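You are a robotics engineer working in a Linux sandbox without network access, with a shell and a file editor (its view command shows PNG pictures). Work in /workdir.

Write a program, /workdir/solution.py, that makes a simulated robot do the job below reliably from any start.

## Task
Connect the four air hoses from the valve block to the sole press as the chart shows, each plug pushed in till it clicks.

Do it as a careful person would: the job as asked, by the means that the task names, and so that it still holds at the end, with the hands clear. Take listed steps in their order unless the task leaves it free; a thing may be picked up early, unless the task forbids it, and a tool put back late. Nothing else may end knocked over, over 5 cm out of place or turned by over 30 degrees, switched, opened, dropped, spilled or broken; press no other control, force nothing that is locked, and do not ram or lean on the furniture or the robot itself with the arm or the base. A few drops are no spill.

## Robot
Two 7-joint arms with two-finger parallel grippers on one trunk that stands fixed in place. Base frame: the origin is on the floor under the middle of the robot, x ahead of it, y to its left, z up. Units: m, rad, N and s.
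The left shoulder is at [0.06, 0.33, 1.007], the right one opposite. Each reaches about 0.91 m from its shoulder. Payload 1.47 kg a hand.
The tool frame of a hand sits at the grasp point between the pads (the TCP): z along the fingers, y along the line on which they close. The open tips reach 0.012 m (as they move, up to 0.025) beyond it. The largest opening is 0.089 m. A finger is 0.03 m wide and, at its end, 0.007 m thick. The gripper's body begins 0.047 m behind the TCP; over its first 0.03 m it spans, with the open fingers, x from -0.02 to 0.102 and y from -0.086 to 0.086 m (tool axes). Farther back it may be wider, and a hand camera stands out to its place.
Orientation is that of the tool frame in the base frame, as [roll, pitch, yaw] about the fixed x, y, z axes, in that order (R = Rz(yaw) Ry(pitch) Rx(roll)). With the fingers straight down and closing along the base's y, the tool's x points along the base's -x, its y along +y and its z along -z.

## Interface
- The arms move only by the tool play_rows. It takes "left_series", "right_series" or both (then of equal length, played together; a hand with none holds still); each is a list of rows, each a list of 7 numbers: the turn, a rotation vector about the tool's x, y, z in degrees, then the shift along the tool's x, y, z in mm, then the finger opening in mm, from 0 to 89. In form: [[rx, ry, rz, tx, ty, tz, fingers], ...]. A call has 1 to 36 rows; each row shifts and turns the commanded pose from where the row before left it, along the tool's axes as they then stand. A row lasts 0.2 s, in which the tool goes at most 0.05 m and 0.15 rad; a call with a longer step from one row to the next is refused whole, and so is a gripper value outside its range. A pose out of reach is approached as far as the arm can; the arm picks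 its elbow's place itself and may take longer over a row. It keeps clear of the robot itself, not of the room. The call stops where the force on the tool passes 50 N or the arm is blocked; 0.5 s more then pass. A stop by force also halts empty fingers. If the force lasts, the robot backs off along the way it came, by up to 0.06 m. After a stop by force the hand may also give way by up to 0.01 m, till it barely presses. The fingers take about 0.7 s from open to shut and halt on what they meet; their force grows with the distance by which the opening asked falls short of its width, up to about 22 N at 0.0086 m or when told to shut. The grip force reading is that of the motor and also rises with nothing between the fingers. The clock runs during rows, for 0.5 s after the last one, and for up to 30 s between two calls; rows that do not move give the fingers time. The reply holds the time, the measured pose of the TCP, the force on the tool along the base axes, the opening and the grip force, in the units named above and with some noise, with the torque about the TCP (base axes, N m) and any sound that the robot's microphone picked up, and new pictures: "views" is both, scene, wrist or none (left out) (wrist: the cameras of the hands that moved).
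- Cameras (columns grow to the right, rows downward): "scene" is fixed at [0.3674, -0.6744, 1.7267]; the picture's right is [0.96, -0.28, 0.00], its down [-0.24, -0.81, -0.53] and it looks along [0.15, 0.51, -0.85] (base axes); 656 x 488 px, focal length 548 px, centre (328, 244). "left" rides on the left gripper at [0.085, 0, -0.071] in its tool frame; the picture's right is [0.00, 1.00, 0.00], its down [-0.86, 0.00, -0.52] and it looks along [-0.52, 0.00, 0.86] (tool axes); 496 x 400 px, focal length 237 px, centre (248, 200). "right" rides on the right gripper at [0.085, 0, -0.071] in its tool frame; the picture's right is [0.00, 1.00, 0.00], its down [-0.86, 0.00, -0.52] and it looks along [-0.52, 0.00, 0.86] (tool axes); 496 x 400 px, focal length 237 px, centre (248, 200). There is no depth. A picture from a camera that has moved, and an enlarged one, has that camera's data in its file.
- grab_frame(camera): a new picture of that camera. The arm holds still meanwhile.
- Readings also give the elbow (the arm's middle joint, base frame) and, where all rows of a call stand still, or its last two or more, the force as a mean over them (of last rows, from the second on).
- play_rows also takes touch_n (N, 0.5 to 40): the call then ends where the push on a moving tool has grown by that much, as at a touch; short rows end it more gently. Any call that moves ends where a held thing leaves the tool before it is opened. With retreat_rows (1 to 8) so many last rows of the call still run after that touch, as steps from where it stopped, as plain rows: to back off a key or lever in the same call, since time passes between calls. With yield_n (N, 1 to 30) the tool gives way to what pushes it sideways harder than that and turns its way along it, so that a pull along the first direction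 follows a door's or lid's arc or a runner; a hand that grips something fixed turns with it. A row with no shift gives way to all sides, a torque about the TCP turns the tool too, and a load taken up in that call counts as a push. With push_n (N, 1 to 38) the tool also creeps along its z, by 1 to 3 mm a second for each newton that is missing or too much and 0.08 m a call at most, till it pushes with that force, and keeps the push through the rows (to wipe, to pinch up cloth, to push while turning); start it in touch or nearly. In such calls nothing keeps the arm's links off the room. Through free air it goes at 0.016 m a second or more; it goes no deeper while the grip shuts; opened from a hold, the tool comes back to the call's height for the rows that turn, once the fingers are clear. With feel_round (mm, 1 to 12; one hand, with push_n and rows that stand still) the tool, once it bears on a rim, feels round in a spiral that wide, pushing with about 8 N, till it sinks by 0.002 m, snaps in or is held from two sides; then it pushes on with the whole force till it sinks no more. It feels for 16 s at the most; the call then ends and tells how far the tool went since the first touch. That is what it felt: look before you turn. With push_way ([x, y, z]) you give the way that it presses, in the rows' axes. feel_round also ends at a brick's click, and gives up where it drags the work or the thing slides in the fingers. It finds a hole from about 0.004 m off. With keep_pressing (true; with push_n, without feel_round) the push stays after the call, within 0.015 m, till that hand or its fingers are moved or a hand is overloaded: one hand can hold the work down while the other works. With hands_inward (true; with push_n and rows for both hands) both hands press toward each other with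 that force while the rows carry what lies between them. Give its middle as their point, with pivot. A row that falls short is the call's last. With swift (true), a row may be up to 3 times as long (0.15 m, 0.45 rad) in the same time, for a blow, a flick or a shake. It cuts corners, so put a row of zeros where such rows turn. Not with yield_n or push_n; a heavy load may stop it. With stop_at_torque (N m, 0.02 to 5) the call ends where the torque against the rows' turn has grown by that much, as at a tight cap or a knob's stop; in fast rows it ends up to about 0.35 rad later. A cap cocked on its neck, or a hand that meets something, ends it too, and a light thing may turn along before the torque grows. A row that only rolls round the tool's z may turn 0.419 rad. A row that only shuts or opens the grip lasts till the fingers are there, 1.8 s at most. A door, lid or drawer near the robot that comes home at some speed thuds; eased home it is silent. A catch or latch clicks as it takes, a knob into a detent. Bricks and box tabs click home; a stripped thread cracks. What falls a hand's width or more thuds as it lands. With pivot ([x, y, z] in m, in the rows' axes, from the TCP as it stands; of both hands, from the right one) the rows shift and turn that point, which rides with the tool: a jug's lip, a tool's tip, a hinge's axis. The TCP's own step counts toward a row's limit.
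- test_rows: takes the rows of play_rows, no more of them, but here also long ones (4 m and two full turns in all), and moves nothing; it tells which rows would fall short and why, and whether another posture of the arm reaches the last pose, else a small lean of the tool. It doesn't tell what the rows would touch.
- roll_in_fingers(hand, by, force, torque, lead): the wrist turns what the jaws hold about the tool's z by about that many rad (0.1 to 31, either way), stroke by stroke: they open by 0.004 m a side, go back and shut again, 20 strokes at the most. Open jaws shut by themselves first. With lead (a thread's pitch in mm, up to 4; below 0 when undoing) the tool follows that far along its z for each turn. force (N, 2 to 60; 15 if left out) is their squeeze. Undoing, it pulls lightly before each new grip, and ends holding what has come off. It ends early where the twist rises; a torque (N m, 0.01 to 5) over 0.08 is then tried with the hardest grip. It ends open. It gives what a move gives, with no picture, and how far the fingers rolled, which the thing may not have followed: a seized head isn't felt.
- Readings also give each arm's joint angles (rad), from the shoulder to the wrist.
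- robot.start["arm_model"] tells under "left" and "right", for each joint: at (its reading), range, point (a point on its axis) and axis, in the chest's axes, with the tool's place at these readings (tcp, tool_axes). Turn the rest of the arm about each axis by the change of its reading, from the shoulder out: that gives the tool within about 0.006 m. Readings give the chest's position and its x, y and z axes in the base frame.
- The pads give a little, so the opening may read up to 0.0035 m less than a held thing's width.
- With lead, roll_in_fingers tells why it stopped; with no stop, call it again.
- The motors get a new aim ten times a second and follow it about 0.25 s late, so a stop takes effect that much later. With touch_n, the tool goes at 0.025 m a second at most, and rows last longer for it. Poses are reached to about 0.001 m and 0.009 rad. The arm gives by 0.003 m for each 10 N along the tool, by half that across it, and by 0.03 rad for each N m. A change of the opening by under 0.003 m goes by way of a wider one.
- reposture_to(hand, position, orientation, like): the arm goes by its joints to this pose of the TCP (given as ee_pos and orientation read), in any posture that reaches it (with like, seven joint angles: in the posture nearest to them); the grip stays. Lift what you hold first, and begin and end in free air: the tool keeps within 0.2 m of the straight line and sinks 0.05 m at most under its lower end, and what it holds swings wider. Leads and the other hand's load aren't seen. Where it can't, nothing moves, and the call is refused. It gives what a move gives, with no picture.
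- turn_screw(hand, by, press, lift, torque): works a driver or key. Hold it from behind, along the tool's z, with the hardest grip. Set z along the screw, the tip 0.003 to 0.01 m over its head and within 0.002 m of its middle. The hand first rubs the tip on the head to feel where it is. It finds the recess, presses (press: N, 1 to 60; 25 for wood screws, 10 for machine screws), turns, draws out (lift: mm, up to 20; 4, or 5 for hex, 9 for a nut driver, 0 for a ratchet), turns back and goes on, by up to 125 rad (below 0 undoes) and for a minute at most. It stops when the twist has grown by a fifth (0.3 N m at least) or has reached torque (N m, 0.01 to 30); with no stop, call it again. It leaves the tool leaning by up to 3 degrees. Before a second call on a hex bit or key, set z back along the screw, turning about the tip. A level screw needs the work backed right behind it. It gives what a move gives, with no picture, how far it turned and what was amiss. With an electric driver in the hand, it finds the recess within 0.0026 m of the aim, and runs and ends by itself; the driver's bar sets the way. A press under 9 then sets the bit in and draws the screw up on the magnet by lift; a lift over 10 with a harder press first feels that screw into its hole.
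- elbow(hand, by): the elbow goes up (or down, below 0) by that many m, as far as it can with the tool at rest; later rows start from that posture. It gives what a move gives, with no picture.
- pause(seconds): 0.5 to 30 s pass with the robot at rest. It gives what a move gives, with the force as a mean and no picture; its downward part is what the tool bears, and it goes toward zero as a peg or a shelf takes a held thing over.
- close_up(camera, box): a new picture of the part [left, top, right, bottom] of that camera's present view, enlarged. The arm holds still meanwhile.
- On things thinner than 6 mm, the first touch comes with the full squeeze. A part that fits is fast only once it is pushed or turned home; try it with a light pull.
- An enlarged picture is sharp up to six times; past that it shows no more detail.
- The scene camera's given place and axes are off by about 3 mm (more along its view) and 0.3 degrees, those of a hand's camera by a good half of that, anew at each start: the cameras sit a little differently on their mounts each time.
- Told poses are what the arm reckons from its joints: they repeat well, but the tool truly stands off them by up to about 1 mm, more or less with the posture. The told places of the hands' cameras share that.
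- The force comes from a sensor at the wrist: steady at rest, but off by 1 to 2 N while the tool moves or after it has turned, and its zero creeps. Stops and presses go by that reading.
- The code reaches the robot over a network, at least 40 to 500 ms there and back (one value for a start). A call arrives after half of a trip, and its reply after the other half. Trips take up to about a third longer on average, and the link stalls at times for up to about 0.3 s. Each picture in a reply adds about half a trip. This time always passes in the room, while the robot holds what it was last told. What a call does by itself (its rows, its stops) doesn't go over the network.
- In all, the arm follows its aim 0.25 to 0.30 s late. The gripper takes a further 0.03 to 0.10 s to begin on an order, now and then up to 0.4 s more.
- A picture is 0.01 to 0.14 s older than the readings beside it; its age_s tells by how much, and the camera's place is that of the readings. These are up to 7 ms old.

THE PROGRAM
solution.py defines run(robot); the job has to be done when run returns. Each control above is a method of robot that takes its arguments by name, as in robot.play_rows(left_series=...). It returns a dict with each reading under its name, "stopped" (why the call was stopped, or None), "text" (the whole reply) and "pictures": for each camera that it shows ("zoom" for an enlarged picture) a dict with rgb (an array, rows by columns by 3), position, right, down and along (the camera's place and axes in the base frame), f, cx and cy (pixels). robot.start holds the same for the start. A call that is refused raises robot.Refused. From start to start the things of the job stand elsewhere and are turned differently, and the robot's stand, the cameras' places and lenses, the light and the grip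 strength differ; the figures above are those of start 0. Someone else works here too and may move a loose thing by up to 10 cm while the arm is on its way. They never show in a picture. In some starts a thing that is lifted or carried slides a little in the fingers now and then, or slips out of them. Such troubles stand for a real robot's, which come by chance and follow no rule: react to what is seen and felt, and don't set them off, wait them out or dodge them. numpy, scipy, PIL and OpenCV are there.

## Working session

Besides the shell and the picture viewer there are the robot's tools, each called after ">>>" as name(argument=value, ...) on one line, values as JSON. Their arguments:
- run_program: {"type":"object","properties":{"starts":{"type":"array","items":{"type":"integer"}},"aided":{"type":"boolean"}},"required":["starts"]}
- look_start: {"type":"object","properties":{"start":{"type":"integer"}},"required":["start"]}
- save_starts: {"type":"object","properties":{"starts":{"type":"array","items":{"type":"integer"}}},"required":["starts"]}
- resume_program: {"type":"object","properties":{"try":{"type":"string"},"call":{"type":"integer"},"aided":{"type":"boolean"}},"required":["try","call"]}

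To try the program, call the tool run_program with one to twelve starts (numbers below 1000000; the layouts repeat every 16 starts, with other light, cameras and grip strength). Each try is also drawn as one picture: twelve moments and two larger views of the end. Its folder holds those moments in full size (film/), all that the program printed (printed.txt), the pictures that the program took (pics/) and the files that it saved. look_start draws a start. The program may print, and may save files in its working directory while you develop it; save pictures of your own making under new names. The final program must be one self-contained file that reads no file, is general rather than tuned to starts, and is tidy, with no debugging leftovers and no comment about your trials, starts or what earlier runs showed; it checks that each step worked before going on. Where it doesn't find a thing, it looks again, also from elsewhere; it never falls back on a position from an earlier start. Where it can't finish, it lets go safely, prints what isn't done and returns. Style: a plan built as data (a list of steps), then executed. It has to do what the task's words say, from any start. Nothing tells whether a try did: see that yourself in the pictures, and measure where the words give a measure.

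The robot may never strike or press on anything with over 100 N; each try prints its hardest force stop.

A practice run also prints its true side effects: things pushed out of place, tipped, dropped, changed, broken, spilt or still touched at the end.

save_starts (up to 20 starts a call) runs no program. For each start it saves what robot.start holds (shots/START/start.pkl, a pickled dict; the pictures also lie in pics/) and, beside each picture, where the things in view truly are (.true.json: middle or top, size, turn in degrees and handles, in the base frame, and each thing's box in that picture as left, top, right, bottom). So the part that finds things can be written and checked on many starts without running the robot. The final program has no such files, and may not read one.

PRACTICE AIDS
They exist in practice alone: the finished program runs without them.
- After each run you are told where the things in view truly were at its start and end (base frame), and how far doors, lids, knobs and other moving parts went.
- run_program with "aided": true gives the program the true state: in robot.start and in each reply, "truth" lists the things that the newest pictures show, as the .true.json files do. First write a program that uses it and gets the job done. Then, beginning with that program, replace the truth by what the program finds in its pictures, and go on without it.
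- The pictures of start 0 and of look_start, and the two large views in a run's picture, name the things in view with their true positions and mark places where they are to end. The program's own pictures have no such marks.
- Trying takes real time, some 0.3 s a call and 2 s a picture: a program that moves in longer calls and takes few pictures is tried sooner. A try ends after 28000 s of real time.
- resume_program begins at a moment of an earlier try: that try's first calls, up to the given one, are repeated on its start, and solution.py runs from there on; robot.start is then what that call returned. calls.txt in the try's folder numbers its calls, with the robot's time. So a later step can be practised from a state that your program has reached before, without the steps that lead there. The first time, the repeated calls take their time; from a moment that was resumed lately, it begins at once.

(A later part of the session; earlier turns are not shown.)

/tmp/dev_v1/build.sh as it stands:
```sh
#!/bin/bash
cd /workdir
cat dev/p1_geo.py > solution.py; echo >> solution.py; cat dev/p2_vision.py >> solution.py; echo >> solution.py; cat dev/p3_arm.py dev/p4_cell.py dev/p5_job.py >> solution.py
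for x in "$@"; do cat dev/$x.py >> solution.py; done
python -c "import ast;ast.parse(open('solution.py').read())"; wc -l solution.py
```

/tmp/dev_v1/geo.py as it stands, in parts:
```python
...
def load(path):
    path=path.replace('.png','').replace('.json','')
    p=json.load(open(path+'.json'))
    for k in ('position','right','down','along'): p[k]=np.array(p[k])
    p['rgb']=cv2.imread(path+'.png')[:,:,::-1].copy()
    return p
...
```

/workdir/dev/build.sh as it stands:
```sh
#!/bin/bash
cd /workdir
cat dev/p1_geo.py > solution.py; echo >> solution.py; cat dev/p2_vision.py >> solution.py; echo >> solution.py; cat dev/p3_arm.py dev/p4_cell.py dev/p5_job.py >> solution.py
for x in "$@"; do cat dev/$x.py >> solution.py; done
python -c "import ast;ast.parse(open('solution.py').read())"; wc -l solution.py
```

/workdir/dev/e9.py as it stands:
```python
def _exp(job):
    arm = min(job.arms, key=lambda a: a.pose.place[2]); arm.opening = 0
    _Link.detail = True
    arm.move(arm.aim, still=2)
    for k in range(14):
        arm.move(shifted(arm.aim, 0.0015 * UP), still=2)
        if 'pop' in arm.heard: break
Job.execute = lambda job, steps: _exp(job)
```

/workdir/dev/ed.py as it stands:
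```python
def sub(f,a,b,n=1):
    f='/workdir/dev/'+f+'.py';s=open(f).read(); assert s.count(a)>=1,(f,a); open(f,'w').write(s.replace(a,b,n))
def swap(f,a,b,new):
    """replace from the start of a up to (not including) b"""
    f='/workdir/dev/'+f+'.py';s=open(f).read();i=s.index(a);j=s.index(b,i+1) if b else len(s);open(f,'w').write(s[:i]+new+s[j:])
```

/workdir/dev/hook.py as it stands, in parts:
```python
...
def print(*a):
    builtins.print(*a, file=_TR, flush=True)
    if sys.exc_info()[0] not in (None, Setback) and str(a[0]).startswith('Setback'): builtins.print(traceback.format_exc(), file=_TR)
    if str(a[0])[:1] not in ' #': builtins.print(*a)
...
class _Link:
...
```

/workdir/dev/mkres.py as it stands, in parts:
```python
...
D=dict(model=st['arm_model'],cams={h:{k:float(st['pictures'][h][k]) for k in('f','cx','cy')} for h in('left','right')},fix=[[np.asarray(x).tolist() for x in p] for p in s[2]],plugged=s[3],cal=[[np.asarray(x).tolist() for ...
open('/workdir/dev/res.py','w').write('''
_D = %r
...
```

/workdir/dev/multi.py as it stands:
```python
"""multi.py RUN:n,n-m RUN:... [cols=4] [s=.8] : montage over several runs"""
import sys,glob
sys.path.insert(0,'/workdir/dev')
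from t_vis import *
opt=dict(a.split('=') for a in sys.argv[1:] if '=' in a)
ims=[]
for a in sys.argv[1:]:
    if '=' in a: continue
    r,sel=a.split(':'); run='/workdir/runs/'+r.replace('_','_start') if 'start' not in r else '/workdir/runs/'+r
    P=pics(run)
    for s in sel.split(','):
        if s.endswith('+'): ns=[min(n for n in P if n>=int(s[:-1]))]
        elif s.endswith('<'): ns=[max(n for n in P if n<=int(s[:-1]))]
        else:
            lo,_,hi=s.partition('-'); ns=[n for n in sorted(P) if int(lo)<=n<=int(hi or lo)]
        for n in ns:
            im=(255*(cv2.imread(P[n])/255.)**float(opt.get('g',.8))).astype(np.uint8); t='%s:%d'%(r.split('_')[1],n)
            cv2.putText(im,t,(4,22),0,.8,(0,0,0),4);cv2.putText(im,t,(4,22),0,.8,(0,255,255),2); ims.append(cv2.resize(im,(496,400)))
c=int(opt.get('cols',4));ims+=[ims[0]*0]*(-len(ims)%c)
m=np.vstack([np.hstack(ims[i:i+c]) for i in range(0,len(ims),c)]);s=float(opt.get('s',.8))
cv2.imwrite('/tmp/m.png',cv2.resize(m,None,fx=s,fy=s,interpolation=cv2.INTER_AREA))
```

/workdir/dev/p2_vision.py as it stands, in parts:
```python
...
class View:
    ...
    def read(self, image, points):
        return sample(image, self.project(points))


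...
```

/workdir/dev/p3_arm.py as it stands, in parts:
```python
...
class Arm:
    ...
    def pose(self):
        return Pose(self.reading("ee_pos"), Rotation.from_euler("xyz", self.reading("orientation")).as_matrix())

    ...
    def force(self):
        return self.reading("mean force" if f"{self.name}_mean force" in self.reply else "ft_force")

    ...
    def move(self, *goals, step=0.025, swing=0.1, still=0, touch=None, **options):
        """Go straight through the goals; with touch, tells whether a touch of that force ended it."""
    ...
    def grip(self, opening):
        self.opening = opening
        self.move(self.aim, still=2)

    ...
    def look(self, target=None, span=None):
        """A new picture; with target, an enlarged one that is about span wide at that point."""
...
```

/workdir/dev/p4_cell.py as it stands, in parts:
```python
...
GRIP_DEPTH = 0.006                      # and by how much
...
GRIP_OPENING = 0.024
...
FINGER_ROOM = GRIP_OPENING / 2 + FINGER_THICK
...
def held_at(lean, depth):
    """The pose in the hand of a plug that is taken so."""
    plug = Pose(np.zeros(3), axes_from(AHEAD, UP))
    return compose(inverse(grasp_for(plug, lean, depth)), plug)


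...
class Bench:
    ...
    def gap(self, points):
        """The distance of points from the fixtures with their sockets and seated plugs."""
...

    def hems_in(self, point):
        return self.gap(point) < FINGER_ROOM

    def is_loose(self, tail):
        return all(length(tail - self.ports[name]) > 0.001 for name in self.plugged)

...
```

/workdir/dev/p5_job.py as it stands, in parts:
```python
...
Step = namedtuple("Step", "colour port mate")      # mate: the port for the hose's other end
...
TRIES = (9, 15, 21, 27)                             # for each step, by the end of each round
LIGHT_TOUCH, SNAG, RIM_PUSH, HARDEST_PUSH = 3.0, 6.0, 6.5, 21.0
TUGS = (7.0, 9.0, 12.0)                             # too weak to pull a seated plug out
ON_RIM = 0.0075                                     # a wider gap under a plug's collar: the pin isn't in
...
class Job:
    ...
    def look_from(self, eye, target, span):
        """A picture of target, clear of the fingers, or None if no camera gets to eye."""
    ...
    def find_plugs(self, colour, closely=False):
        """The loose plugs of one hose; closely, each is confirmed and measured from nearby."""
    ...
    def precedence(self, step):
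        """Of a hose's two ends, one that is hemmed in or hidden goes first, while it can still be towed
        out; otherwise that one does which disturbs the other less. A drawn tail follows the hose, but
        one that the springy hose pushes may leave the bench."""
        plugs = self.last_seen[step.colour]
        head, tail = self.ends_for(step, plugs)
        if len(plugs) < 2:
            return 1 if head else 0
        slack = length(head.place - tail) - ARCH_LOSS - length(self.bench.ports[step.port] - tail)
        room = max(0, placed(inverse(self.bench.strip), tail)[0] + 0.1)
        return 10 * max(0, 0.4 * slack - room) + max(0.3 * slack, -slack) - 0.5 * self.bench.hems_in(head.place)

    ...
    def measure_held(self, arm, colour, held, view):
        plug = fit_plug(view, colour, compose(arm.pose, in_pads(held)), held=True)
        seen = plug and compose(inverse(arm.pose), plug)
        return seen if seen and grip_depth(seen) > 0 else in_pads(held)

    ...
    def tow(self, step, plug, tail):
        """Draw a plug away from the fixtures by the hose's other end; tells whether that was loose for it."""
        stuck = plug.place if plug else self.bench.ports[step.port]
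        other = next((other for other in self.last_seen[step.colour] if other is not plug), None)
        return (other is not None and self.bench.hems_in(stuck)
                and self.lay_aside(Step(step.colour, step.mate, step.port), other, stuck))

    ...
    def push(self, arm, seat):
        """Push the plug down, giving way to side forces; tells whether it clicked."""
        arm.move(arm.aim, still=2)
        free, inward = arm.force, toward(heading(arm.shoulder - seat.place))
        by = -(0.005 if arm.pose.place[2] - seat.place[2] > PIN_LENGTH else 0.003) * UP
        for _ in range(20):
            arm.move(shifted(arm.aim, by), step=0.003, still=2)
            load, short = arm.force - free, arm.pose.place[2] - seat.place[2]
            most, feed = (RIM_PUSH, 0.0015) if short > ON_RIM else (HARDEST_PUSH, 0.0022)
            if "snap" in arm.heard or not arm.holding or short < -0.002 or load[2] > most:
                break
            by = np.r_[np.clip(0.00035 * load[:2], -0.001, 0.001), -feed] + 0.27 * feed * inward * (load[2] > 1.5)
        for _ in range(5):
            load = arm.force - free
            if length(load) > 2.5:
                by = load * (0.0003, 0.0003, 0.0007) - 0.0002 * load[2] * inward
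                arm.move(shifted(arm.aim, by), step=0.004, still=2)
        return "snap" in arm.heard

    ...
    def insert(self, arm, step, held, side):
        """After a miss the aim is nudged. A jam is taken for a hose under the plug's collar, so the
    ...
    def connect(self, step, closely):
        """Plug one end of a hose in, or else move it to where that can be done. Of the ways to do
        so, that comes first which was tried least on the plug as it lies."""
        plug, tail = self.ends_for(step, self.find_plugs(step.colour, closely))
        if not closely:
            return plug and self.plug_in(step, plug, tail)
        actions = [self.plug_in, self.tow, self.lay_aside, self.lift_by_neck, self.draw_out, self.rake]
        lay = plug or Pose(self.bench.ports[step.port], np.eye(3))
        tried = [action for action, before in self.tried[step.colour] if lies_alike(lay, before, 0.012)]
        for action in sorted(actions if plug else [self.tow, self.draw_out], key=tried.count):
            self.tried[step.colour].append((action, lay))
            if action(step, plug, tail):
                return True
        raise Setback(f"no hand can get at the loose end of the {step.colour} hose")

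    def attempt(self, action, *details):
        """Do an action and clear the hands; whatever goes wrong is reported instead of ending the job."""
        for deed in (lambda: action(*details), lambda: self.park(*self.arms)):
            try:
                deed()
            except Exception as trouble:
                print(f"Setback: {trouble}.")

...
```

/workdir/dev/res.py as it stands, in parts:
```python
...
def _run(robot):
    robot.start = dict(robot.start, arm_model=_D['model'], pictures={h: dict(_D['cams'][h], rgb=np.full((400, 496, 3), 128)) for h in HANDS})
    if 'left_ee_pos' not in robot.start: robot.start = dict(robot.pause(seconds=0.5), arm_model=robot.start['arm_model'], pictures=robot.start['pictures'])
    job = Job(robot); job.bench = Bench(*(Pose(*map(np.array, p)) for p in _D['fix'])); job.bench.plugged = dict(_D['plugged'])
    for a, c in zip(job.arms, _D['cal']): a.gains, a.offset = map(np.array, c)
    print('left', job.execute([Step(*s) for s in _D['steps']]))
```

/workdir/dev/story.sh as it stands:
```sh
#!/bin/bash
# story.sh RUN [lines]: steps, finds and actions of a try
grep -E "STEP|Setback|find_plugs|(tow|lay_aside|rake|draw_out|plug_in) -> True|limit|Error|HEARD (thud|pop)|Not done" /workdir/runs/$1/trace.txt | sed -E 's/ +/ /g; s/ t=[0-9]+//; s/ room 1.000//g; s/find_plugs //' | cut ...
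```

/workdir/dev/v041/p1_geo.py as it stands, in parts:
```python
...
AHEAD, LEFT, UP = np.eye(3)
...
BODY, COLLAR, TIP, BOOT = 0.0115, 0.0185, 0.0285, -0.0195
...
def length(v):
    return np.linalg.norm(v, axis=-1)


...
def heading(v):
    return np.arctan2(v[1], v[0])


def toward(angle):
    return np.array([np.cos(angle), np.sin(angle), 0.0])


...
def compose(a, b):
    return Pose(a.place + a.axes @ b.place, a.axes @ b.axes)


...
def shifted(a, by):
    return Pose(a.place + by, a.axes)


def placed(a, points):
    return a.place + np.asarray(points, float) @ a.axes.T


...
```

>>> resume_program(try="040_start20012", call=266)

```text
start 20012: the program ran to its end; ended at 1109 s after 259 calls; force stops 0; side effects: none; picture: runs/045_start20012/film.png
truly, at the start (base frame, m): green air hose middle [0.441, 0.008, 0.744]; green hose plug middle [0.469, 0.272, 0.747], turned -41.0 degrees; green hose plug middle [0.358, -0.242, 0.747], turned -92.0 degrees; red air hose middle [0.546, 0.305, 0.743]; red hose plug middle [0.578, 0.5, 0.747], turned -152.0 degrees; red hose plug middle [0.515, 0.109, 0.747], turned -130.0 degrees; blue air hose middle [0.424, -0.047, 0.743]; blue hose plug middle [0.438, 0.249, 0.747], turned 178.0 degrees; blue hose plug middle [0.412, -0.341, 0.747], turned 161.0 degrees; yellow air hose middle [0.476, -0.118, 0.743]; yellow hose plug middle [0.474, 0.089, 0.747], turned -136.0 degrees; yellow hose plug middle [0.477, -0.326, 0.747], turned -150.0 degrees
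truly, at the end (base frame, m): green air hose middle [0.62, -0.023, 0.837]; green hose plug middle [0.63, 0.156, 0.749], turned -34.0 degrees; green hose plug middle [0.749, -0.09, 0.827], turned -40.0 degrees; red air hose middle [0.61, 0.188, 0.83]; red hose plug middle [0.604, 0.289, 0.811], turned -42.0 degrees; red hose plug middle [0.66, 0.083, 0.827], turned -88.0 degrees; blue air hose middle [0.59, -0.006, 0.815]; blue hose plug middle [0.604, 0.239, 0.811], turned 8.0 degrees; blue hose plug middle [0.664, -0.232, 0.827], turned -137.0 degrees; yellow air hose middle [0.625, 0.05, 0.848]; yellow hose plug middle [0.605, 0.19, 0.811], turned -60.0 degrees; yellow hose plug middle [0.571, -0.09, 0.827], turned -120.0 degrees
Setback: stopped in row 3 (left hand): the held thing left the tool; the commanded pose is now the measured one.
Setback: stopped in row 2 (left hand): the held thing left the tool; the commanded pose is now the measured one.
left [Step(colour='green', port='1', mate='INNER')]
calls 257 clock 1108.6 real 527
```

```bash
cd /workdir && ls runs | tail -3; bash dev/story.sh $(ls runs | tail -1)
```

```text
043_start78
044_start78
045_start20012
 #1 green -> [P([0.5535 0.2681 0.7472] z=[-0.5 0.866 0. ]), P([ 0.4423 -0.1742 0.7472] z=[-0.616 -0.788 0. ])]
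#1 STEP ('green', '1', 'INNER')
 #3 green -> [P([0.5536 0.2681 0.7472] z=[-0.438 0.899 0. ]), P([ 0.4462 -0.166 0.7472] z=[-0.616 -0.788 0. ])]
 #5 green -> [P([0.5535 0.2681 0.7472] z=[-0.438 0.899 0. ]), P([ 0.446 -0.1662 0.7472] z=[-0.616 -0.788 0. ])]
#5 STEP ('green', '1', 'INNER')
 #13 green -> [P([0.5495 0.2734 0.7554] z=[-0.433 0.81 -0.395]), P([ 0.444 -0.1676 0.748 ] z=[-0.671 -0.741 0.004])]
 #27 lay_aside -> True
 #27 tow -> True
 #36 green -> [P([0.577 0.1891 0.7984] z=[-0.269 0.829 -0.49 ]), P([ 0.4316 -0.2784 0.7472] z=[-0.438 -0.899 0. ])]
#36 STEP ('green', '1', 'INNER')
 #44 green -> [P([0.577 0.1891 0.798 ] z=[-0.268 0.831 -0.488]), P([ 0.4305 -0.2809 0.7482] z=[-0.468 -0.884 0.01 ])]
 #58 lay_aside -> True
 #58 tow -> True
 #70 green -> [P([0.5937 0.1093 0.7682] z=[ 0.146 0.911 -0.386]), P([ 0.4485 -0.3705 0.7472] z=[-0.242 -0.97 0. ])]
#70 STEP ('green', '1', 'INNER')
 #81 green -> [P([0.5945 0.1093 0.7663] z=[ 0.137 0.918 -0.372]), P([ 0.4486 -0.3724 0.748 ] z=[-0.284 -0.959 0.005])]
 #93 lay_aside -> True
 #93 tow -> True
 #105 green -> [P([0.5952 0.113 0.7639] z=[ 0.08 0.888 -0.452]), P([ 0.4567 -0.3596 0.7472] z=[-0.035 -0.999 0. ])]
#105 STEP ('green', '1', 'INNER')
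 #116 green -> [P([0.5959 0.1127 0.7622] z=[ 0.073 0.894 -0.442]), P([ 0.4572 -0.3617 0.7473] z=[-0.087 -0.996 0.004])]
Setback: stopped in row 3 (left hand): the held thing left the tool; the commanded pose is now the measured one.
 #141 green -> [P([ 0.4567 -0.3547 0.7472] z=[-0.105 -0.995 0. ])]
#141 STEP ('green', '1', 'INNER')
 #156 green -> [P([ 0.4567 -0.357 0.7479] z=[-0.222 -0.975 0.011]), P([0.6156 0.1236 0.7561] z=[ 0.412 0.822 -0.394])]
 #169 lay_aside -> True
 #169 tow -> True
 #175 green -> [P([ 0.4673 -0.3402 0.7472] z=[-0.035 -0.999 0. ]), P([0.6241 0.1212 0.7472] z=[-0.616 0.788 0. ])]
#175 STEP ('green', '1', 'INNER')
 #183 green -> [P([ 0.4678 -0.3424 0.7476] z=[-0.088 -0.996 0.012]), P([0.6176 0.1262 0.7556] z=[ 0.387 0.858 -0.337])]
Setback: stopped in row 2 (left hand): the held thing left the tool; the commanded pose is now the measured one.
#201 STEP ('green', 'INNER', '1')
 #209 green -> [P([ 0.467 -0.3401 0.7472] z=[-0.035 -0.999 0. ])]
 #244 plug_in -> True
```

```bash
cd /workdir && python dev/multi.py '040_20012:22+,161+,163,196,197,267,268' '045_20012:31-36,38-42,63-70,98-100' cols=5 s=.6
```

```text
(no output)
```

View /tmp/m.png

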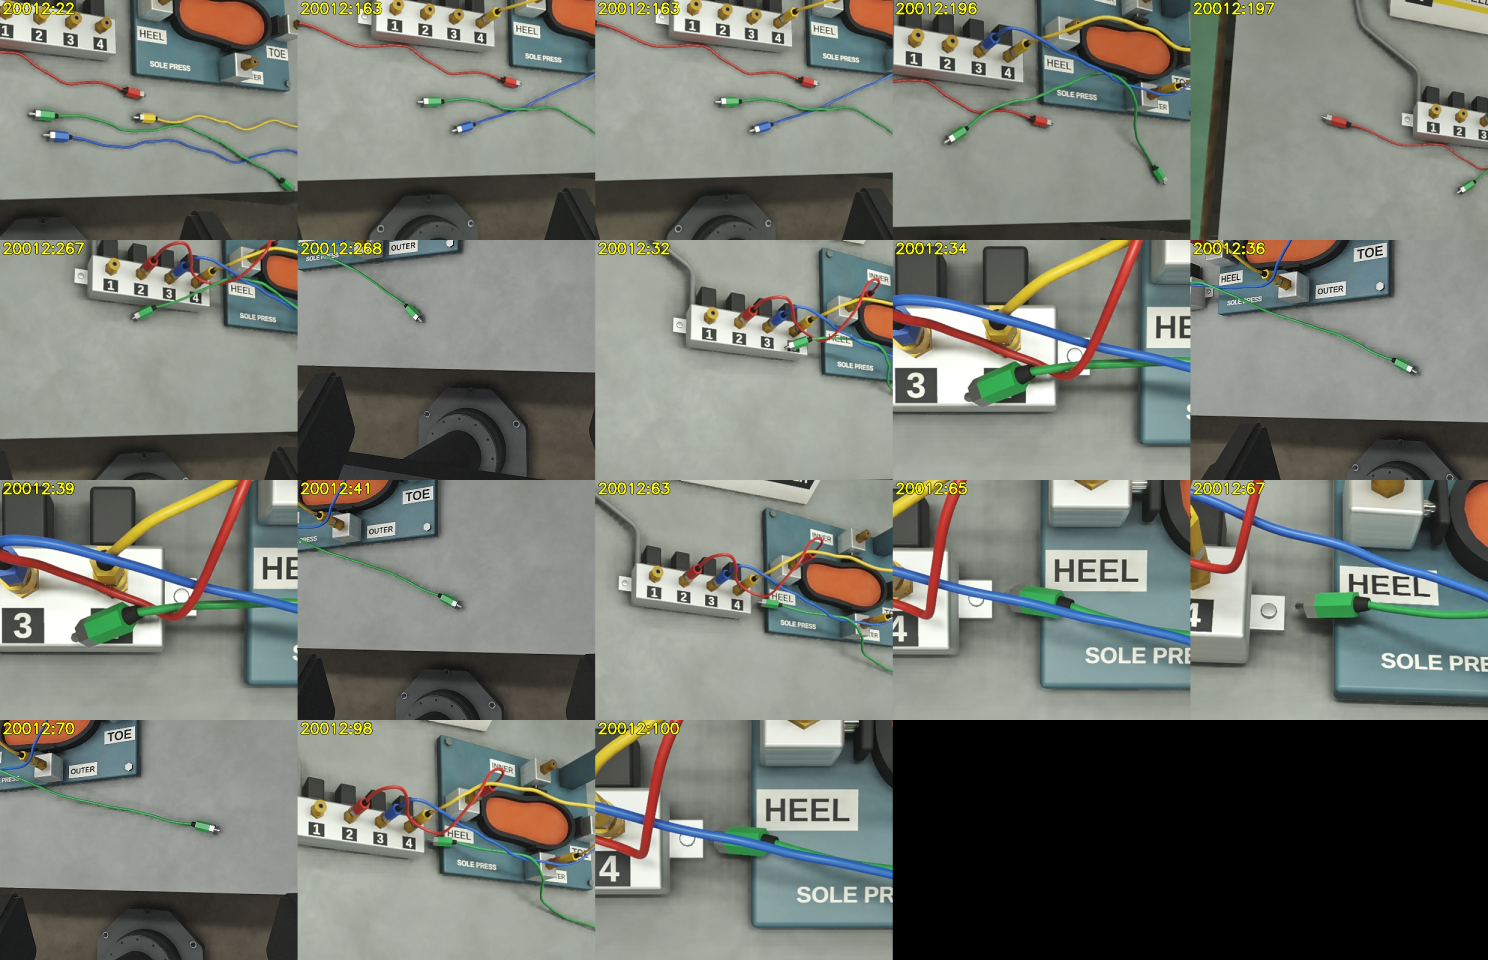

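```bash
cd /workdir && python - <<'EOF'
import sys; sys.path.insert(0,'dev')
from ed import *
swap('p4_cell','    def hems_in(','    def is_loose(','''    def needs_tow(self, plug):
        """Whether a plug lies at the fixtures while its hose leads away from them."""
        return self.gap(plug.place) < FINGER_ROOM and plug.axes[:, 2] @ self.strip.axes[:, 0] > 0.1

''')
sub('p5_job','0.5 * self.bench.hems_in(head.place)','0.5 * self.bench.needs_tow(head)')
sub('p5_job','''        """Of a hose's two ends, one that is hemmed in or hidden goes first, while it can still be towed
        out; otherwise that one does which disturbs the other less. A drawn tail follows the hose, but
        one that the springy hose pushes may leave the bench."""''','''        """Of a hose's two ends, one that may have to be towed out goes first, while the other is loose.
        Else that one does which disturbs the other less: a drawn tail follows the hose, but one that
        the springy hose pushes may leave the bench."""''')
sub('p5_job','(other is not None and self.bench.hems_in(stuck)','(other is not None and (plug is None or self.bench.needs_tow(plug))')
sub('p5_job','[self.tow, self.draw_out], key','[self.draw_out, self.tow], key')
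EOF
python dev/mkres.py 041_start78 238 2,HEEL 7 && python - <<'EOF'
s=open('/workdir/dev/res.py').read()
s=s[:s.index("    print('left'")]+'''    for c, k in (('red', 1), ('red', 0), ('red', 1)):
        plugs = sorted(job.find_plugs(c, True), key=lambda p: -p.place[1]); _Link.detail = True
        if len(plugs) > k: job.attempt(job.rake, Step(c, 'HEEL', '2'), plugs[k], None)
        _Link.detail = False
    job.find_plugs('red', True)
'''
open('/workdir/dev/res.py','w').write(s)
EOF
bash dev/build.sh hook res
```

```text
1765 solution.py
```

>>> resume_program(try="041_start78", call=238)

```text
start 78: the program ran to its end; ended at 729 s after 79 calls; force stops 1, the hardest at 50 N; side effects: none; picture: runs/046_start78/film.png
truly, at the start (base frame, m): green air hose middle [0.471, 0.012, 0.743]; green hose plug middle [0.473, 0.277, 0.747], turned 91.0 degrees; green hose plug middle [0.402, -0.238, 0.747], turned -29.0 degrees; red air hose middle [0.516, 0.065, 0.743]; red hose plug middle [0.526, 0.262, 0.747], turned -129.0 degrees; red hose plug middle [0.497, -0.131, 0.748], turned -103.0 degrees; blue air hose middle [0.504, -0.192, 0.744]; blue hose plug middle [0.491, 0.103, 0.748], turned -93.0 degrees; blue hose plug middle [0.528, -0.489, 0.747], turned -171.0 degrees; yellow air hose middle [0.5, -0.185, 0.745]; yellow hose plug middle [0.523, 0.018, 0.747], turned -4.0 degrees; yellow hose plug middle [0.498, -0.39, 0.747], turned -143.0 degrees
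truly, at the end (base frame, m): green air hose middle [0.472, 0.013, 0.743]; green hose plug middle [0.468, 0.277, 0.747], turned 2.0 degrees; green hose plug middle [0.402, -0.238, 0.747], turned -36.0 degrees; red air hose middle [0.527, 0.065, 0.749]; red hose plug middle [0.493, 0.26, 0.747], turned 10.0 degrees; red hose plug middle [0.533, -0.133, 0.747], turned 177.0 degrees; blue air hose middle [0.582, -0.149, 0.881]; blue hose plug middle [0.603, 0.089, 0.812], turned -74.0 degrees; blue hose plug middle [0.663, -0.382, 0.831], turned -133.0 degrees; yellow air hose middle [0.588, -0.11, 0.826]; yellow hose plug middle [0.604, 0.039, 0.811], turned -33.0 degrees; yellow hose plug middle [0.57, -0.241, 0.827], turned -118.0 degrees
calls 79 clock 729.0 real 204
```

```bash
cd /workdir && grep -vE "supports|measure_plug" runs/$(ls runs | tail -1)/trace.txt | cut -c1-190 | head -70
```

```text
  #14 t=536 find_plugs red -> [P([0.5242 0.2582 0.7494] z=[0.047 0.999 0.023] room 1.000), P([ 0.6027 -0.1129  0.7636] z=[ 0.444 -0.896  0.02 ] room 1.000)]
  #14 t=536 strokes -> [R(left c-0.0 l0 s0), R(right c-0.0 l0 s0), R(left c-0.0 l0 s0), R(right c-0.0 l0 s0)]
      aim-pose [-0.2  0.7 -0. ] pos [ 0.6076 -0.1119  0.9254] F [-3.2  0.7 -0.1] w 0.0 19.6
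      aim-pose [-0.   1.2 -0.1] pos [ 0.6074 -0.1124  0.8105] F [0.1 0.1 0.4] w 0.0 19.6
   #18 play_rows stopped in row 12 (left hand): the force on the tool changed by as much as was asked; the commanded pose now lies on the row's line, as far along as the tool got  []
      aim-pose [0. 0. 0.] pos [ 0.6073 -0.1131  0.7987] F [-0.5 -0.2  1.4] w 0.0 19.2
      aim-pose [-3.1 -1.8  4.3] pos [ 0.5728 -0.125   0.7944] F [2.7 1.7 5.6] w 0.0 18.0
      aim-pose [3.2 1.7 5.8] pos [ 0.5696 -0.1267  0.8086] F [0.2 0.2 0.5] w 0.0 19.3
  #20 t=558 rake -> True
      aim-pose [3.4 1.3 5.4] pos [ 0.5694 -0.1263  0.809 ] F [0.17 0.12 0.22] w 0.0237 0.1
   #21 grip left 0.024 [ 0.5694 -0.1263  0.809 ] w 0.0237 0.1 q [ 0.68  0.94  0.08  1.1  -0.06  1.11 -2.03]
   #22 play_rows stopped in row 8 (left hand): the force on the tool changed by as much as was asked; the commanded pose now lies on the row's line, as far along as the tool got  []
      aim-pose [0. 0. 0.] pos [ 0.5461 -0.1033  0.9356] F [ 2.5 -2.  -2.7] w 0.0232 0.0
      aim-pose [ 0.9  0.6 -0.5] pos [ 0.5717 -0.1256  0.8449] F [ 0.3  0.1 -0.1] w 0.0239 0.0
   #24 play_rows stopped in row 8 (left hand): the force on the tool changed by as much as was asked; the commanded pose now lies on the row's line, as far along as the tool got  []
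      aim-pose [0. 0. 0.] pos [ 0.5414 -0.0973  0.955 ] F [ 2.7 -2.  -2.8] w 0.0232 0.1
      aim-pose [ 1.2 -0.  -0.2] pos [ 0.5785 -0.1294  0.9552] F [-0.2 -0.2  0. ] w 0.0239 0.1
      aim-pose [ 1.3 -0.  -0.3] pos [ 0.5784 -0.1294  0.9553] F [-0.26  0.08  0.11] w 0.0888 0.0
      aim-pose [ 0.5  0.4 -0.9] pos [ 0.5246 -0.0816  1.0212] F [ 0.5 -0.1 -0.4] w 0.0888 0.0
  #27 t=588 unhook -> True
  #39 t=613 find_plugs red -> [P([0.5157 0.2596 0.7499] z=[0.064 0.997 0.035] room 1.000), P([ 0.5795 -0.1209  0.7627] z=[ 0.368 -0.93   0.021] room 1.000)]
  #39 t=613 strokes -> [R(left c-0.0 l0 s0), R(left c-0.0 l0 s0), R(left c-0.0 l0 s0)]
      aim-pose [-0.5 -0.3 -0.1] pos [0.5212 0.2599 0.9118] F [-0.8 -0.2  0.1] w 0.0 18.8
      aim-pose [-0.6 -0.5 -0.3] pos [0.5213 0.2601 0.797 ] F [0.4 0.  0.1] w 0.0 19.4
   #43 play_rows stopped in row 15 (left hand): the force on the tool changed by as much as was asked; the commanded pose now lies on the row's line, as far along as the tool got  []
      aim-pose [0. 0. 0.] pos [0.5214 0.26   0.7782] F [ 0.1 -0.1  0.2] w 0.0 19.7
   #44 play_rows stopped in row 27 (left hand): the force on the tool passed its limit at 50 N (the readings are from after the stop); the commanded pose is now the measured one  []
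      aim-pose [0. 0. 0.] pos [0.4875 0.2605 0.7786] F [-0.2  0.4  1. ] w 0.0 19.9
      aim-pose [0.7 0.3 0.7] pos [0.4868 0.2602 0.7979] F [-0.2 -0.2 -0.3] w 0.0 19.5
  #45 t=636 rake -> True
      aim-pose [0.3 0.2 0.6] pos [0.4872 0.2603 0.798 ] F [-0.06 -0.06 -0.09] w 0.0239 0.1
   #46 grip left 0.024 [0.4872 0.2603 0.798 ] w 0.0239 0.1 q [ 0.14  0.17  0.02  2.39 -0.02  0.57 -2.97]
      aim-pose [ 1.1 -0.8  0.1] pos [0.4857 0.2611 1.0202] F [-0.1  0.2 -0.1] w 0.0239 0.1
      aim-pose [ 1.  -0.7  0.3] pos [0.4858 0.261  1.02  ] F [-0.19 -0.05 -0.14] w 0.0888 0.0
  #57 t=666 find_plugs red -> [P([0.4916 0.2587 0.7504] z=[-0.167  0.985  0.031] room 0.014), P([ 0.5783 -0.1213  0.7643] z=[ 0.373 -0.928  0.005] room 1.000)]
  #57 t=666 strokes -> [R(left c-0.0 l0 s0), R(right c-0.0 l0 s0), R(left c-0.0 l0 s0), R(right c-0.0 l0 s0)]
      aim-pose [ 0.3 -0.3  0.1] pos [ 0.5827 -0.1192  0.926 ] F [ 1.6  0.2 -0.5] w 0.0 19.8
      aim-pose [ 0.3  0.4 -0.7] pos [ 0.5827 -0.1199  0.8118] F [ 0.2 -0.2  0.1] w 0.0 19.1
   #61 play_rows stopped in row 13 (left hand): the force on the tool changed by as much as was asked; the commanded pose now lies on the row's line, as far along as the tool got  []
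      aim-pose [0. 0. 0.] pos [ 0.584  -0.1203  0.7988] F [0.  0.1 1.2] w 0.0 19.8
      aim-pose [ 1.  -1.4  8.8] pos [ 0.5454 -0.1326  0.79  ] F [2.2 1.5 0.6] w 0.0 19.4
      aim-pose [1.5 0.5 1.5] pos [ 0.5439 -0.1331  0.8085] F [ 1.8  0.8 -1. ] w 0.0 19.4
  #63 t=689 rake -> True
      aim-pose [0.9 1.2 0.8] pos [ 0.5445 -0.1338  0.8092] F [ 1.7   0.85 -0.54] w 0.0237 0.1
   #64 grip left 0.024 [ 0.5445 -0.1338  0.8092] w 0.0237 0.1 q [ 0.71  0.87  0.08  1.21 -0.06  1.06 -2.  ]
   #65 play_rows stopped in row 5 (left hand): the force on the tool changed by as much as was asked; the commanded pose now lies on the row's line, as far along as the tool got  []
      aim-pose [0. 0. 0.] pos [ 0.5469 -0.1326  0.8634] F [ 1.4  0.1 -0.6] w 0.0239 0.0
      aim-pose [ 0.8 -0.2  0.8] pos [ 0.5447 -0.1322  0.8392] F [ 0.7 -0.6 -0.3] w 0.0239 0.1
   #67 play_rows stopped in row 4 (left hand): the force on the tool changed by as much as was asked; the commanded pose now lies on the row's line, as far along as the tool got  []
      aim-pose [0. 0. 0.] pos [ 0.5441 -0.1288  0.8745] F [ 3.4 -0.2 -2.7] w 0.0239 0.0
      aim-pose [ 2.8  0.8 -0.6] pos [ 0.5838 -0.1559  0.8751] F [-0.2  0.1 -0.1] w 0.0239 0.0
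      aim-pose [ 2.6  0.4 -0.4] pos [ 0.584  -0.1555  0.8749] F [ 0.08  0.63 -0.25] w 0.0883 0.1
      aim-pose [ 1.9  0.9 -0.2] pos [ 0.5192 -0.0956  1.0205] F [-0.2 -0.1  0. ] w 0.0888 0.0
  #70 t=712 unhook -> True
  #79 t=729 find_plugs red -> [P([0.4921 0.2557 0.75  ] z=[-0.174  0.984  0.033] room 0.019), P([ 0.5331 -0.1291  0.7486] z=[-0.057 -0.998  0.005] room 1.000)]
calls 79 clock 729.0 real 204
```

```bash
cd /workdir && tail -12 runs/041_start65/trace.txt | cut -c1-150; grep -B14 -A3 "hose is caught" runs/041_start65/trace.txt | grep -v supports | sed 's/the force on the tool changed by as much.*/touch/' | cut -c1-150; python dev/multi.py '041_65:362-372' '041_56:348-358' cols=2 s=1.4
```

```text
      aim-pose [ -1.5  -1.8 -10. ] pos [0.6312 0.1892 0.8222] F [-0.03  0.3  11.92] w 0.0156 28.1
   #360 play_rows None HEARD snap []
      aim-pose [-1.6 -2.3 -7.8] pos [0.6308 0.1894 0.8178] F [ 1.27  1.65 10.1 ] w 0.0139 28.3
      aim-pose [ 0.  -0.7 -1.1] pos [0.631  0.1896 0.818 ] F [2.08 1.81 3.38] w 0.0139 27.8
      aim-pose [0.9 0.1 0.9] pos [0.6312 0.1897 0.8182] F [ 0.95  0.93 -0.17] w 0.0139 28.1
  #362 t=656 push -> True
  #362 t=656 push_home -> home
  #362 t=656 plug_in -> True
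   #363 grip right 0.024 [0.6314 0.1897 0.8183] w 0.024 0.0 q [ 1.07  1.   -0.38  1.25 -0.65  0.5  -1.7 ]
  #371 t=687 inspect -> None
All four hoses are connected.
calls 372 clock 691.3 real 568
  #218 t=378 best_routes -> [R(right c4.1 l45 s210)]
  #221 t=385 measure_plug red -> P([ 0.5536 -0.1263  0.7493] z=[-0.506 -0.862  0.028] room 1.000)
  #223 t=388 measure_plug red -> P([ 0.5456 -0.1376  0.7482] z=[-0.589 -0.808  0.008] room 1.000)
   #228 play_rows stopped in row 16 (right hand): touch
   #230 grip right 0 [ 0.5483 -0.1343  0.7695] w 0.0161 28.2 q [ 0.57  1.12 -0.1   0.95 -0.22  1.8   2.74]
  #231 t=398 measure_held -> P([-0.0108  0.0002  0.0188] z=[ 0.712 -0.012  0.702])
   #233 play_rows stopped in row 5 (right hand): touch
   #234 play_rows stopped in row 2 (right hand): touch
   #235 play_rows stopped in row 3 (right hand): touch
   #237 play_rows stopped in row 25 (right hand): touch
  #237 t=414 lay_down -> None
Setback: the red hose is caught.
   #238 grip right 0.024 [ 0.5504 -0.1309  0.7693] w 0.0236 0.0 q [ 0.59  1.12 -0.13  0.94 -0.2   1.79  2.73]
   #239 play_rows None  ['right hand out of reach, approached as far as the arm can: row 3 (row 3: the arm is stretched; short by 0.007 m and 0.0 rad)
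#243 t=436 STEP ('red', 'HEEL', '2')
```

View /tmp/m.png

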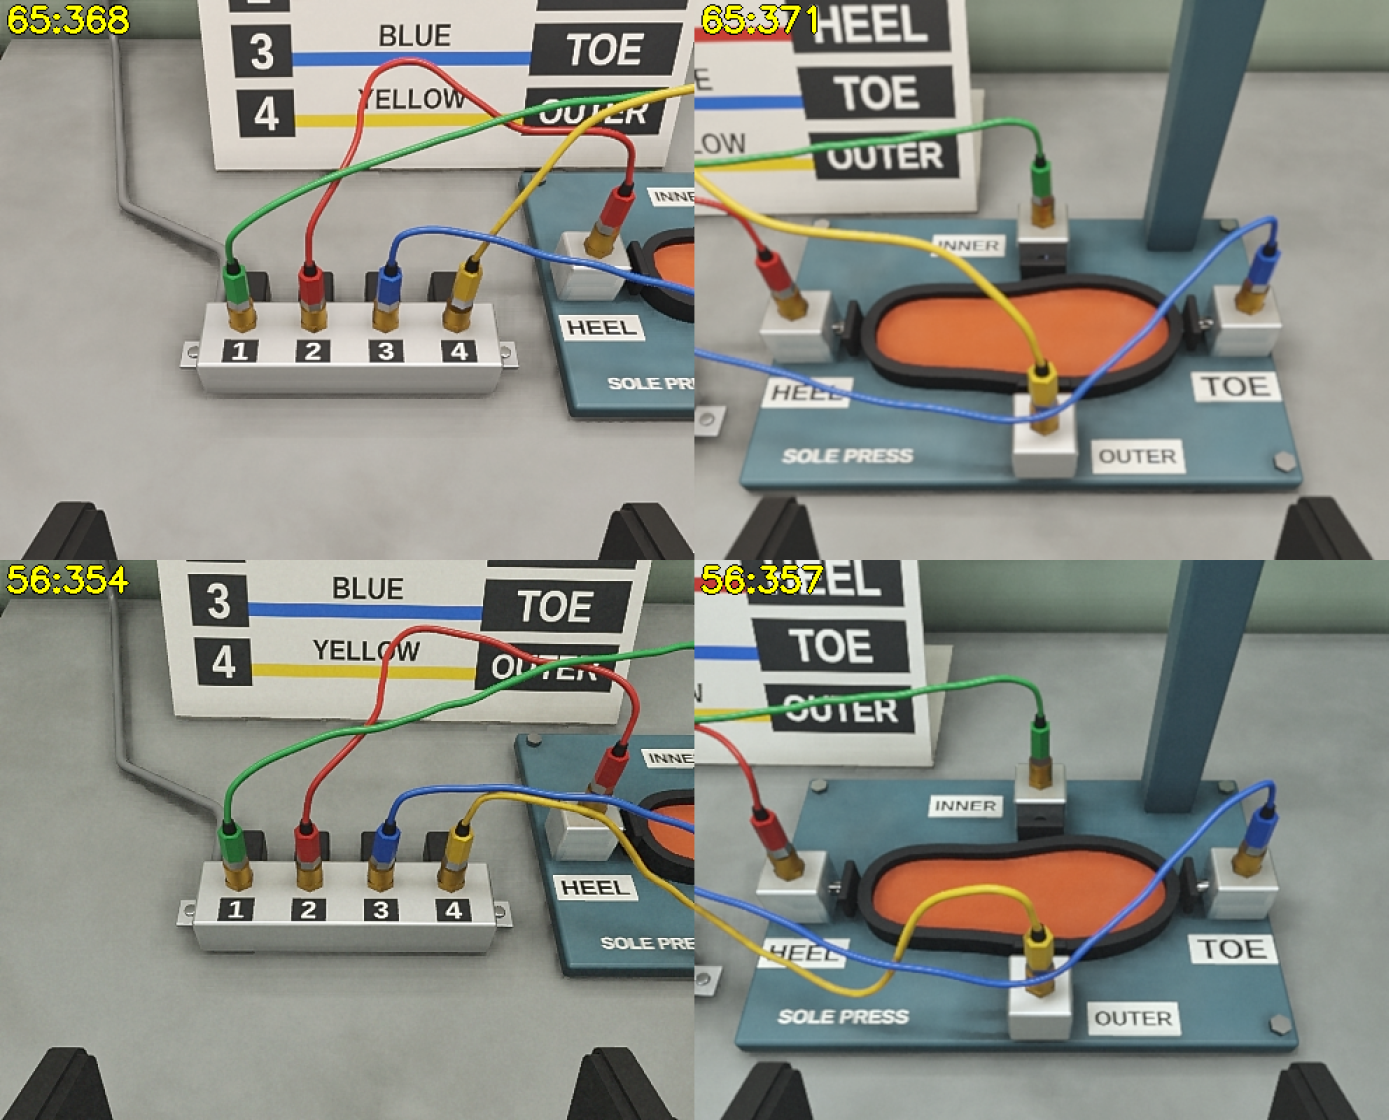

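```bash
cd /workdir && grep -n "push -> True" runs/041_start56/trace.txt | head -2; grep -B12 -m1 "push -> True" runs/041_start65/trace.txt | cut -c1-150;  grep -m2 -B12 "push -> True" runs/041_start65/trace.txt | tail -13 | cut -c1-150; ls shots | tr '\n' ' '
```

```text
36:  #55 t=89 push -> True
92:  #122 t=218 push -> True
      aim-pose [ 0.9 -0.4 -0.2] pos [ 0.6051 -0.2573  0.8469] F [ 0.22  0.31 -0.31] w 0.0161 28.1
      aim-pose [ 0.7 -0.1 -1.2] pos [ 0.6053 -0.2576  0.8429] F [-0.79  0.3   2.49] w 0.0161 28.2
      aim-pose [ 0.2 -0.3 -2.1] pos [ 0.6051 -0.2575  0.8423] F [0.6  0.36 3.46] w 0.0161 28.1
      aim-pose [-0.5 -0.3 -3.1] pos [ 0.6053 -0.2575  0.8411] F [-0.06  0.09  4.9 ] w 0.0161 27.5
      aim-pose [-1.  -0.4 -4.4] pos [ 0.6051 -0.2576  0.8402] F [0.96 1.22 7.12] w 0.0161 28.1
      aim-pose [-1.2  0.1 -5.9] pos [ 0.605  -0.2578  0.8395] F [-0.55  0.09  9.67] w 0.0161 28.5
      aim-pose [-1.8 -0.1 -7.6] pos [ 0.6047 -0.2578  0.839 ] F [ 0.72  1.18 11.16] w 0.0161 27.6
   #58 play_rows None HEARD snap []
      aim-pose [-2.4 -0.1 -5.8] pos [ 0.6049 -0.2576  0.835 ] F [1.54 0.23 8.99] w 0.0161 28.2
      aim-pose [-0.4  0.   0.5] pos [ 0.6052 -0.2575  0.8352] F [2.92 0.4  0.21] w 0.0161 27.7
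      aim-pose [ 0.5 -0.   0.8] pos [ 0.6052 -0.2574  0.8353] F [ 3.41  0.21 -1.56] w 0.0161 27.8
      aim-pose [ 1.1  0.  -0.1] pos [ 0.6053 -0.2575  0.8353] F [0.25 0.   0.49] w 0.0161 27.8
  #61 t=89 push -> True
      aim-pose [0.9 0.1 0.1] pos [0.6345 0.0508 0.8299] F [ 0.06 -0.27 -0.13] w 0.0161 28.2
      aim-pose [ 0.9 -0.1 -1.7] pos [0.6345 0.051  0.8267] F [-0.72 -0.1   2.1 ] w 0.0161 27.8
      aim-pose [ 0.2 -0.3 -2.1] pos [0.6346 0.051  0.8256] F [0.13 0.58 3.5 ] w 0.0161 27.7
      aim-pose [-0.1 -0.5 -3.2] pos [0.6344 0.0512 0.8245] F [-0.66  0.15  4.9 ] w 0.0161 27.8
      aim-pose [-0.7 -0.7 -4.9] pos [0.6343 0.0512 0.824 ] F [0.02 0.45 6.34] w 0.0161 27.9
      aim-pose [-1.1 -0.7 -6.6] pos [0.6342 0.0511 0.8235] F [0.21 0.19 7.98] w 0.0161 27.6
      aim-pose [-1.4 -1.  -8.1] pos [0.634  0.0512 0.8228] F [0.25 0.23 9.82] w 0.0161 27.8
      aim-pose [-1.7 -1.1 -9.8] pos [0.6339 0.0512 0.8223] F [-0.44  0.04 11.83] w 0.0161 27.9
   #96 play_rows None HEARD snap []
      aim-pose [-2.4 -1.2 -8.3] pos [0.6339 0.0511 0.8186] F [2.81 1.62 9.45] w 0.0161 28.2
      aim-pose [-0.3  0.3 -1.8] pos [0.6342 0.0512 0.8188] F [1.05 0.05 3.48] w 0.0161 28.0
      aim-pose [0.5 0.7 0.6] pos [0.6343 0.0513 0.8189] F [ 2.35 -0.43 -0.55] w 0.0161 27.9
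  #98 t=154 push -> True
0 1 10 11 112 12 128 13 14 144 15 16 17 18 19 2 20 20012 21 22 23 24 25 26 27 28 29 3 30 31 32 34 38 4 41 42 46 47 48 5 58 6 61 64 67 7 76 78 8 80 9 96 999998 
```

>>> save_starts(starts=[65,56])

```text
shots/65: start.pkl, pics/000_scene.true.json, pics/000_right.true.json, pics/000_left.true.json
shots/56: start.pkl, pics/000_scene.true.json, pics/000_right.true.json, pics/000_left.true.json
```

```bash
cd /workdir && grep -m1 STEP runs/041_start56/trace.txt && python dev/mkres.py 041_start56 $(grep -m1 STEP runs/041_start56/trace.txt | sed 's/#\([0-9]*\).*/\1/') OUTER 7 && python - <<'EOF'
s=open('/workdir/dev/res.py').read()
s=s[:s.index("    print('left'")]+'''    arm = min(job.arms, key=lambda a: a.pose.place[2]); arm.opening = 0
    arm.move(arm.aim, still=2); z0 = arm.pose.place[2]; port = min(job.bench.ports.values(), key=lambda p: length(p - arm.pose.place))
    held = held_at(np.radians(45), GRIP_DEPTH); inward = toward(heading(arm.shoulder - port))
    def to(force):
        for _ in range(25):
            e = arm.force - (0, 0, force)
            if abs(e[2]) < 0.8 or 'pop' in arm.heard: break
            dz = np.clip(0.0005 * e[2], -0.0015, 0.0015)
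            arm.move(shifted(arm.aim, np.r_[np.clip(0.0002 * e[:2], -.001, .001), dz] - 0.27 * dz * inward), step=0.003, still=2)
            print('    F', arm.force, 'dz %.1f' % (1e3 * (arm.pose.place[2] - z0)), arm.heard)
            if arm.pose.place[2] - z0 > 0.014: break
        h = job.measure_held(arm, 'yellow', held, arm.look(port + 0.015 * UP, 0.1))
        print('force', force, 'got %.1f' % arm.force[2], 'hand %.1f' % (1e3 * (arm.pose.place[2] - z0)), 'gap %.1f' % (1e3 * (placed(compose(arm.pose, h), COLLAR * UP) - port)[2]), arm.heard)
    for f in (0, -3, 0, -6, 0, -9, 0, -12, 0, -15, 0, -18, 0, -22, 0, -26):
        to(f)
        if 'pop' in arm.heard: break
    arm.heard = ''
    for f in (0, 2, 0, 5, 0, 9, 0, 14, 0): to(f)
    arm.grip(GRIP_OPENING)
'''
open('/workdir/dev/res.py','w').write(s)
EOF
bash dev/build.sh hook res
```

```text
#22 t=33 STEP ('yellow', 'OUTER', '4')
1779 solution.py
```

>>> resume_program(try="041_start56", call=55)

```text
start 56: the program ran to its end; ended at 185 s after 87 calls; force stops 0; side effects: none; picture: runs/048_start56/film.png
truly, at the start (base frame, m): green air hose middle [0.449, -0.019, 0.743]; green hose plug middle [0.435, 0.248, 0.747], turned 0.0 degrees; green hose plug middle [0.465, -0.287, 0.747], turned 5.0 degrees; red air hose middle [0.559, 0.12, 0.743]; red hose plug middle [0.559, 0.317, 0.747], turned -143.0 degrees; red hose plug middle [0.561, -0.078, 0.747], turned -120.0 degrees; blue air hose middle [0.485, -0.142, 0.743]; blue hose plug middle [0.483, 0.156, 0.747], turned 171.0 degrees; blue hose plug middle [0.487, -0.44, 0.747], turned 171.0 degrees; yellow air hose middle [0.531, -0.22, 0.743]; yellow hose plug middle [0.538, -0.013, 0.747], turned -139.0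 degrees; yellow hose plug middle [0.523, -0.428, 0.747], turned -152.0 degrees
truly, at the end (base frame, m): green air hose middle [0.449, -0.019, 0.743]; green hose plug middle [0.435, 0.248, 0.747], turned 0.0 degrees; green hose plug middle [0.465, -0.287, 0.747], turned 5.0 degrees; red air hose middle [0.559, 0.12, 0.743]; red hose plug middle [0.559, 0.317, 0.747], turned -142.0 degrees; red hose plug middle [0.561, -0.078, 0.747], turned -120.0 degrees; blue air hose middle [0.485, -0.142, 0.743]; blue hose plug middle [0.483, 0.156, 0.747], turned 171.0 degrees; blue hose plug middle [0.487, -0.44, 0.747], turned 171.0 degrees; yellow air hose middle [0.635, -0.078, 0.827]; yellow hose plug middle [0.532, 0.033, 0.747], turned -126.0 degrees; yellow hose plug middle [0.62, -0.19, 0.826], turned -120.0 degrees
force 0 got 0.1 hand 0.0 gap 0.9 
force -3 got -3.7 hand 0.1 gap 0.9 
force 0 got -0.4 hand 0.0 gap 0.9 
force -6 got -6.8 hand 0.2 gap 1.2 
force 0 got -0.6 hand 0.1 gap 1.0 
force -9 got -9.2 hand 1.8 gap 2.6 
force 0 got -0.5 hand 1.7 gap 2.6 
force -12 got -0.6 hand 8.2 gap 9.1 pop
force 0 got -0.6 hand 8.2 gap 9.0 
force 2 got 1.8 hand 7.4 gap 8.5 
force 0 got 0.4 hand 7.4 gap 8.1 
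force 5 got 4.5 hand 5.3 gap 6.3 
force 0 got -0.6 hand 5.4 gap 6.4 
force 9 got 8.6 hand 3.9 gap 5.1 
force 0 got 0.2 hand 4.1 gap 5.0 
force 14 got 13.4 hand -1.3 gap 0.1 snap
force 0 got 0.2 hand -1.0 gap 0.1 snap
calls 87 clock 184.9 real 116
```

```bash
cd /workdir && grep -E "^ +F|^force" runs/048_start56/trace.txt | cut -c1-70 | paste - - | column -t -s$'\t' | cut -c1-130
```

```text
bash: column: command not found
```

```bash
cd /workdir && grep -E "^ +F|^force" runs/048_start56/trace.txt | sed -E 's/ +F \[ *[-0-9.]+ +[-0-9.]+ +([-0-9.]+) *\] dz ([-0-9.]+) ?(.*)/(\1N \2\3)/; s/^force.*/|/' | tr '\n' ' '
```

```text
| (-3.71N 0.1) | (-1.19N 0.0) (-0.4N 0.0) | (-2.31N 0.0) (-4.85N 0.1) (-8.11N 0.2) (-7.47N 0.2) (-5.06N 0.1) (-4.14N 0.1) (-6.77N 0.2) | (-4.5N 0.1) (-1.26N 0.0) (1.96N 0.0) (1.35N 0.0) (-1.19N 0.1) (-0.56N 0.1) | (-1.82N 0.1) (-7.44N 0.3) (-9.24N 1.8) | (-6.56N 1.9) (-2.34N 1.7) (2.69N 1.6) (2.71N 1.7) (-1.49N 1.7) (-0.53N 1.7) | (-2.51N 1.8) (-7.34N 1.9) (-9.17N 2.4) (-0.6N 8.2pop) | | (1.83N 7.4) | (1.05N 7.3) (0.4N 7.4) | (2.19N 7.1) (3.21N 6.5) (3.55N 6.2) (4.52N 5.3) | (2.84N 5.4) (-1.36N 5.4) (-0.58N 5.4) | (2.15N 5.4) (4.91N 5.2) (5.86N 4.8) (7.28N 4.3) (7.44N 4.2) (8.57N 3.9) | (8.09N 3.9) (5.28N 4.0) (3.41N 4.0) (0.81N 4.1) (0.21N 4.1) | (2.24N 4.0) (5.1N 4.0) (6.39N 3.9) (8.14N 3.9) (10.1N 3.2) (11.77N 2.6) (12.15N 2.5) (8.77N -1.0snap) (10.88N -1.2snap) (13.09N -1.3snap) (13.42N -1.3snap) | (13.01N -1.3snap) (9.62N -1.2snap) (7.7N -1.2snap) (5.47N -1.1snap) (3.62N -1.1snap) (0.92N -1.0snap) (0.22N -1.0snap) | 
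```

```bash
cd /workdir && python - <<'EOF'
import sys; sys.path.insert(0,'dev')
from ed import *
sub('p5_job','''            if "snap" in arm.heard or not arm.holding or short < -0.002 or load[2] > most:
''','''            if not arm.holding or short < -0.002 or load[2] > (HOME_PUSH if "snap" in arm.heard else most):
''')
sub('p5_job','LIGHT_TOUCH, SNAG, RIM_PUSH, HARDEST_PUSH = 3.0, 6.0, 6.5, 21.0','LIGHT_TOUCH, SNAG, RIM_PUSH, HOME_PUSH, HARDEST_PUSH = 3.0, 6.0, 6.5, 12.5, 21.0')
sub('p5_job','# too weak to pull a seated plug out','# on a hose that is caught')
sub('p5_job','"""Push the plug down, giving way to side forces; tells whether it clicked."""','"""Push the plug down to its stop, giving way to side forces; tells whether it clicked."""')
EOF
python dev/mkres.py 041_start65 $(grep STEP runs/041_start65/trace.txt | tail -1 | sed 's/#\([0-9]*\).*/\1/') OUTER 7 && python - <<'EOF'
s=open('/workdir/dev/res.py').read()
s=s[:s.index("    print('left'")]+'''    for fixture, pose in job.bench.fixtures:
        for eye in ((-0.27, 0, 0.37), (-0.31, 0.1, 0.35), (-0.36, 0, 0.3)):
            v = job.look_from(pose.place + eye, pose.place + 0.08 * UP, 0.45)
            if v:
                arm = min(job.arms, key=lambda a: length(a.pose.place - v.eye))
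                for name in fixture['ports']:
                    arm.look(job.bench.ports[name] + 0.01 * UP, 0.1); print('port', name, _Link.n, arm.name)
'''
open('/workdir/dev/res.py','w').write(s)
EOF
bash dev/build.sh hook res; sed -n 140,160p dev/p1_geo.py
```

```text
1767 solution.py
    return np.argmin([length(other.place - pose.place) + 0.1 * np.linalg.norm(other.axes - pose.axes)
                      for other in poses])


def looking(eye, target, high=0.0):
    """The tool pose that puts the hand's camera at eye, with target so high over mid picture."""
    along = unit(target - eye)
    right = unit(np.cross(-AHEAD, along))
    axes = np.column_stack([right, np.cross(along, right), along]) @ turn(-high * AHEAD) @ CAMERA_AXES.T
    axes = axes_from(axes[:, 2], axes[:, 0])
    return Pose(eye - axes @ CAMERA_PLACE, axes)
```

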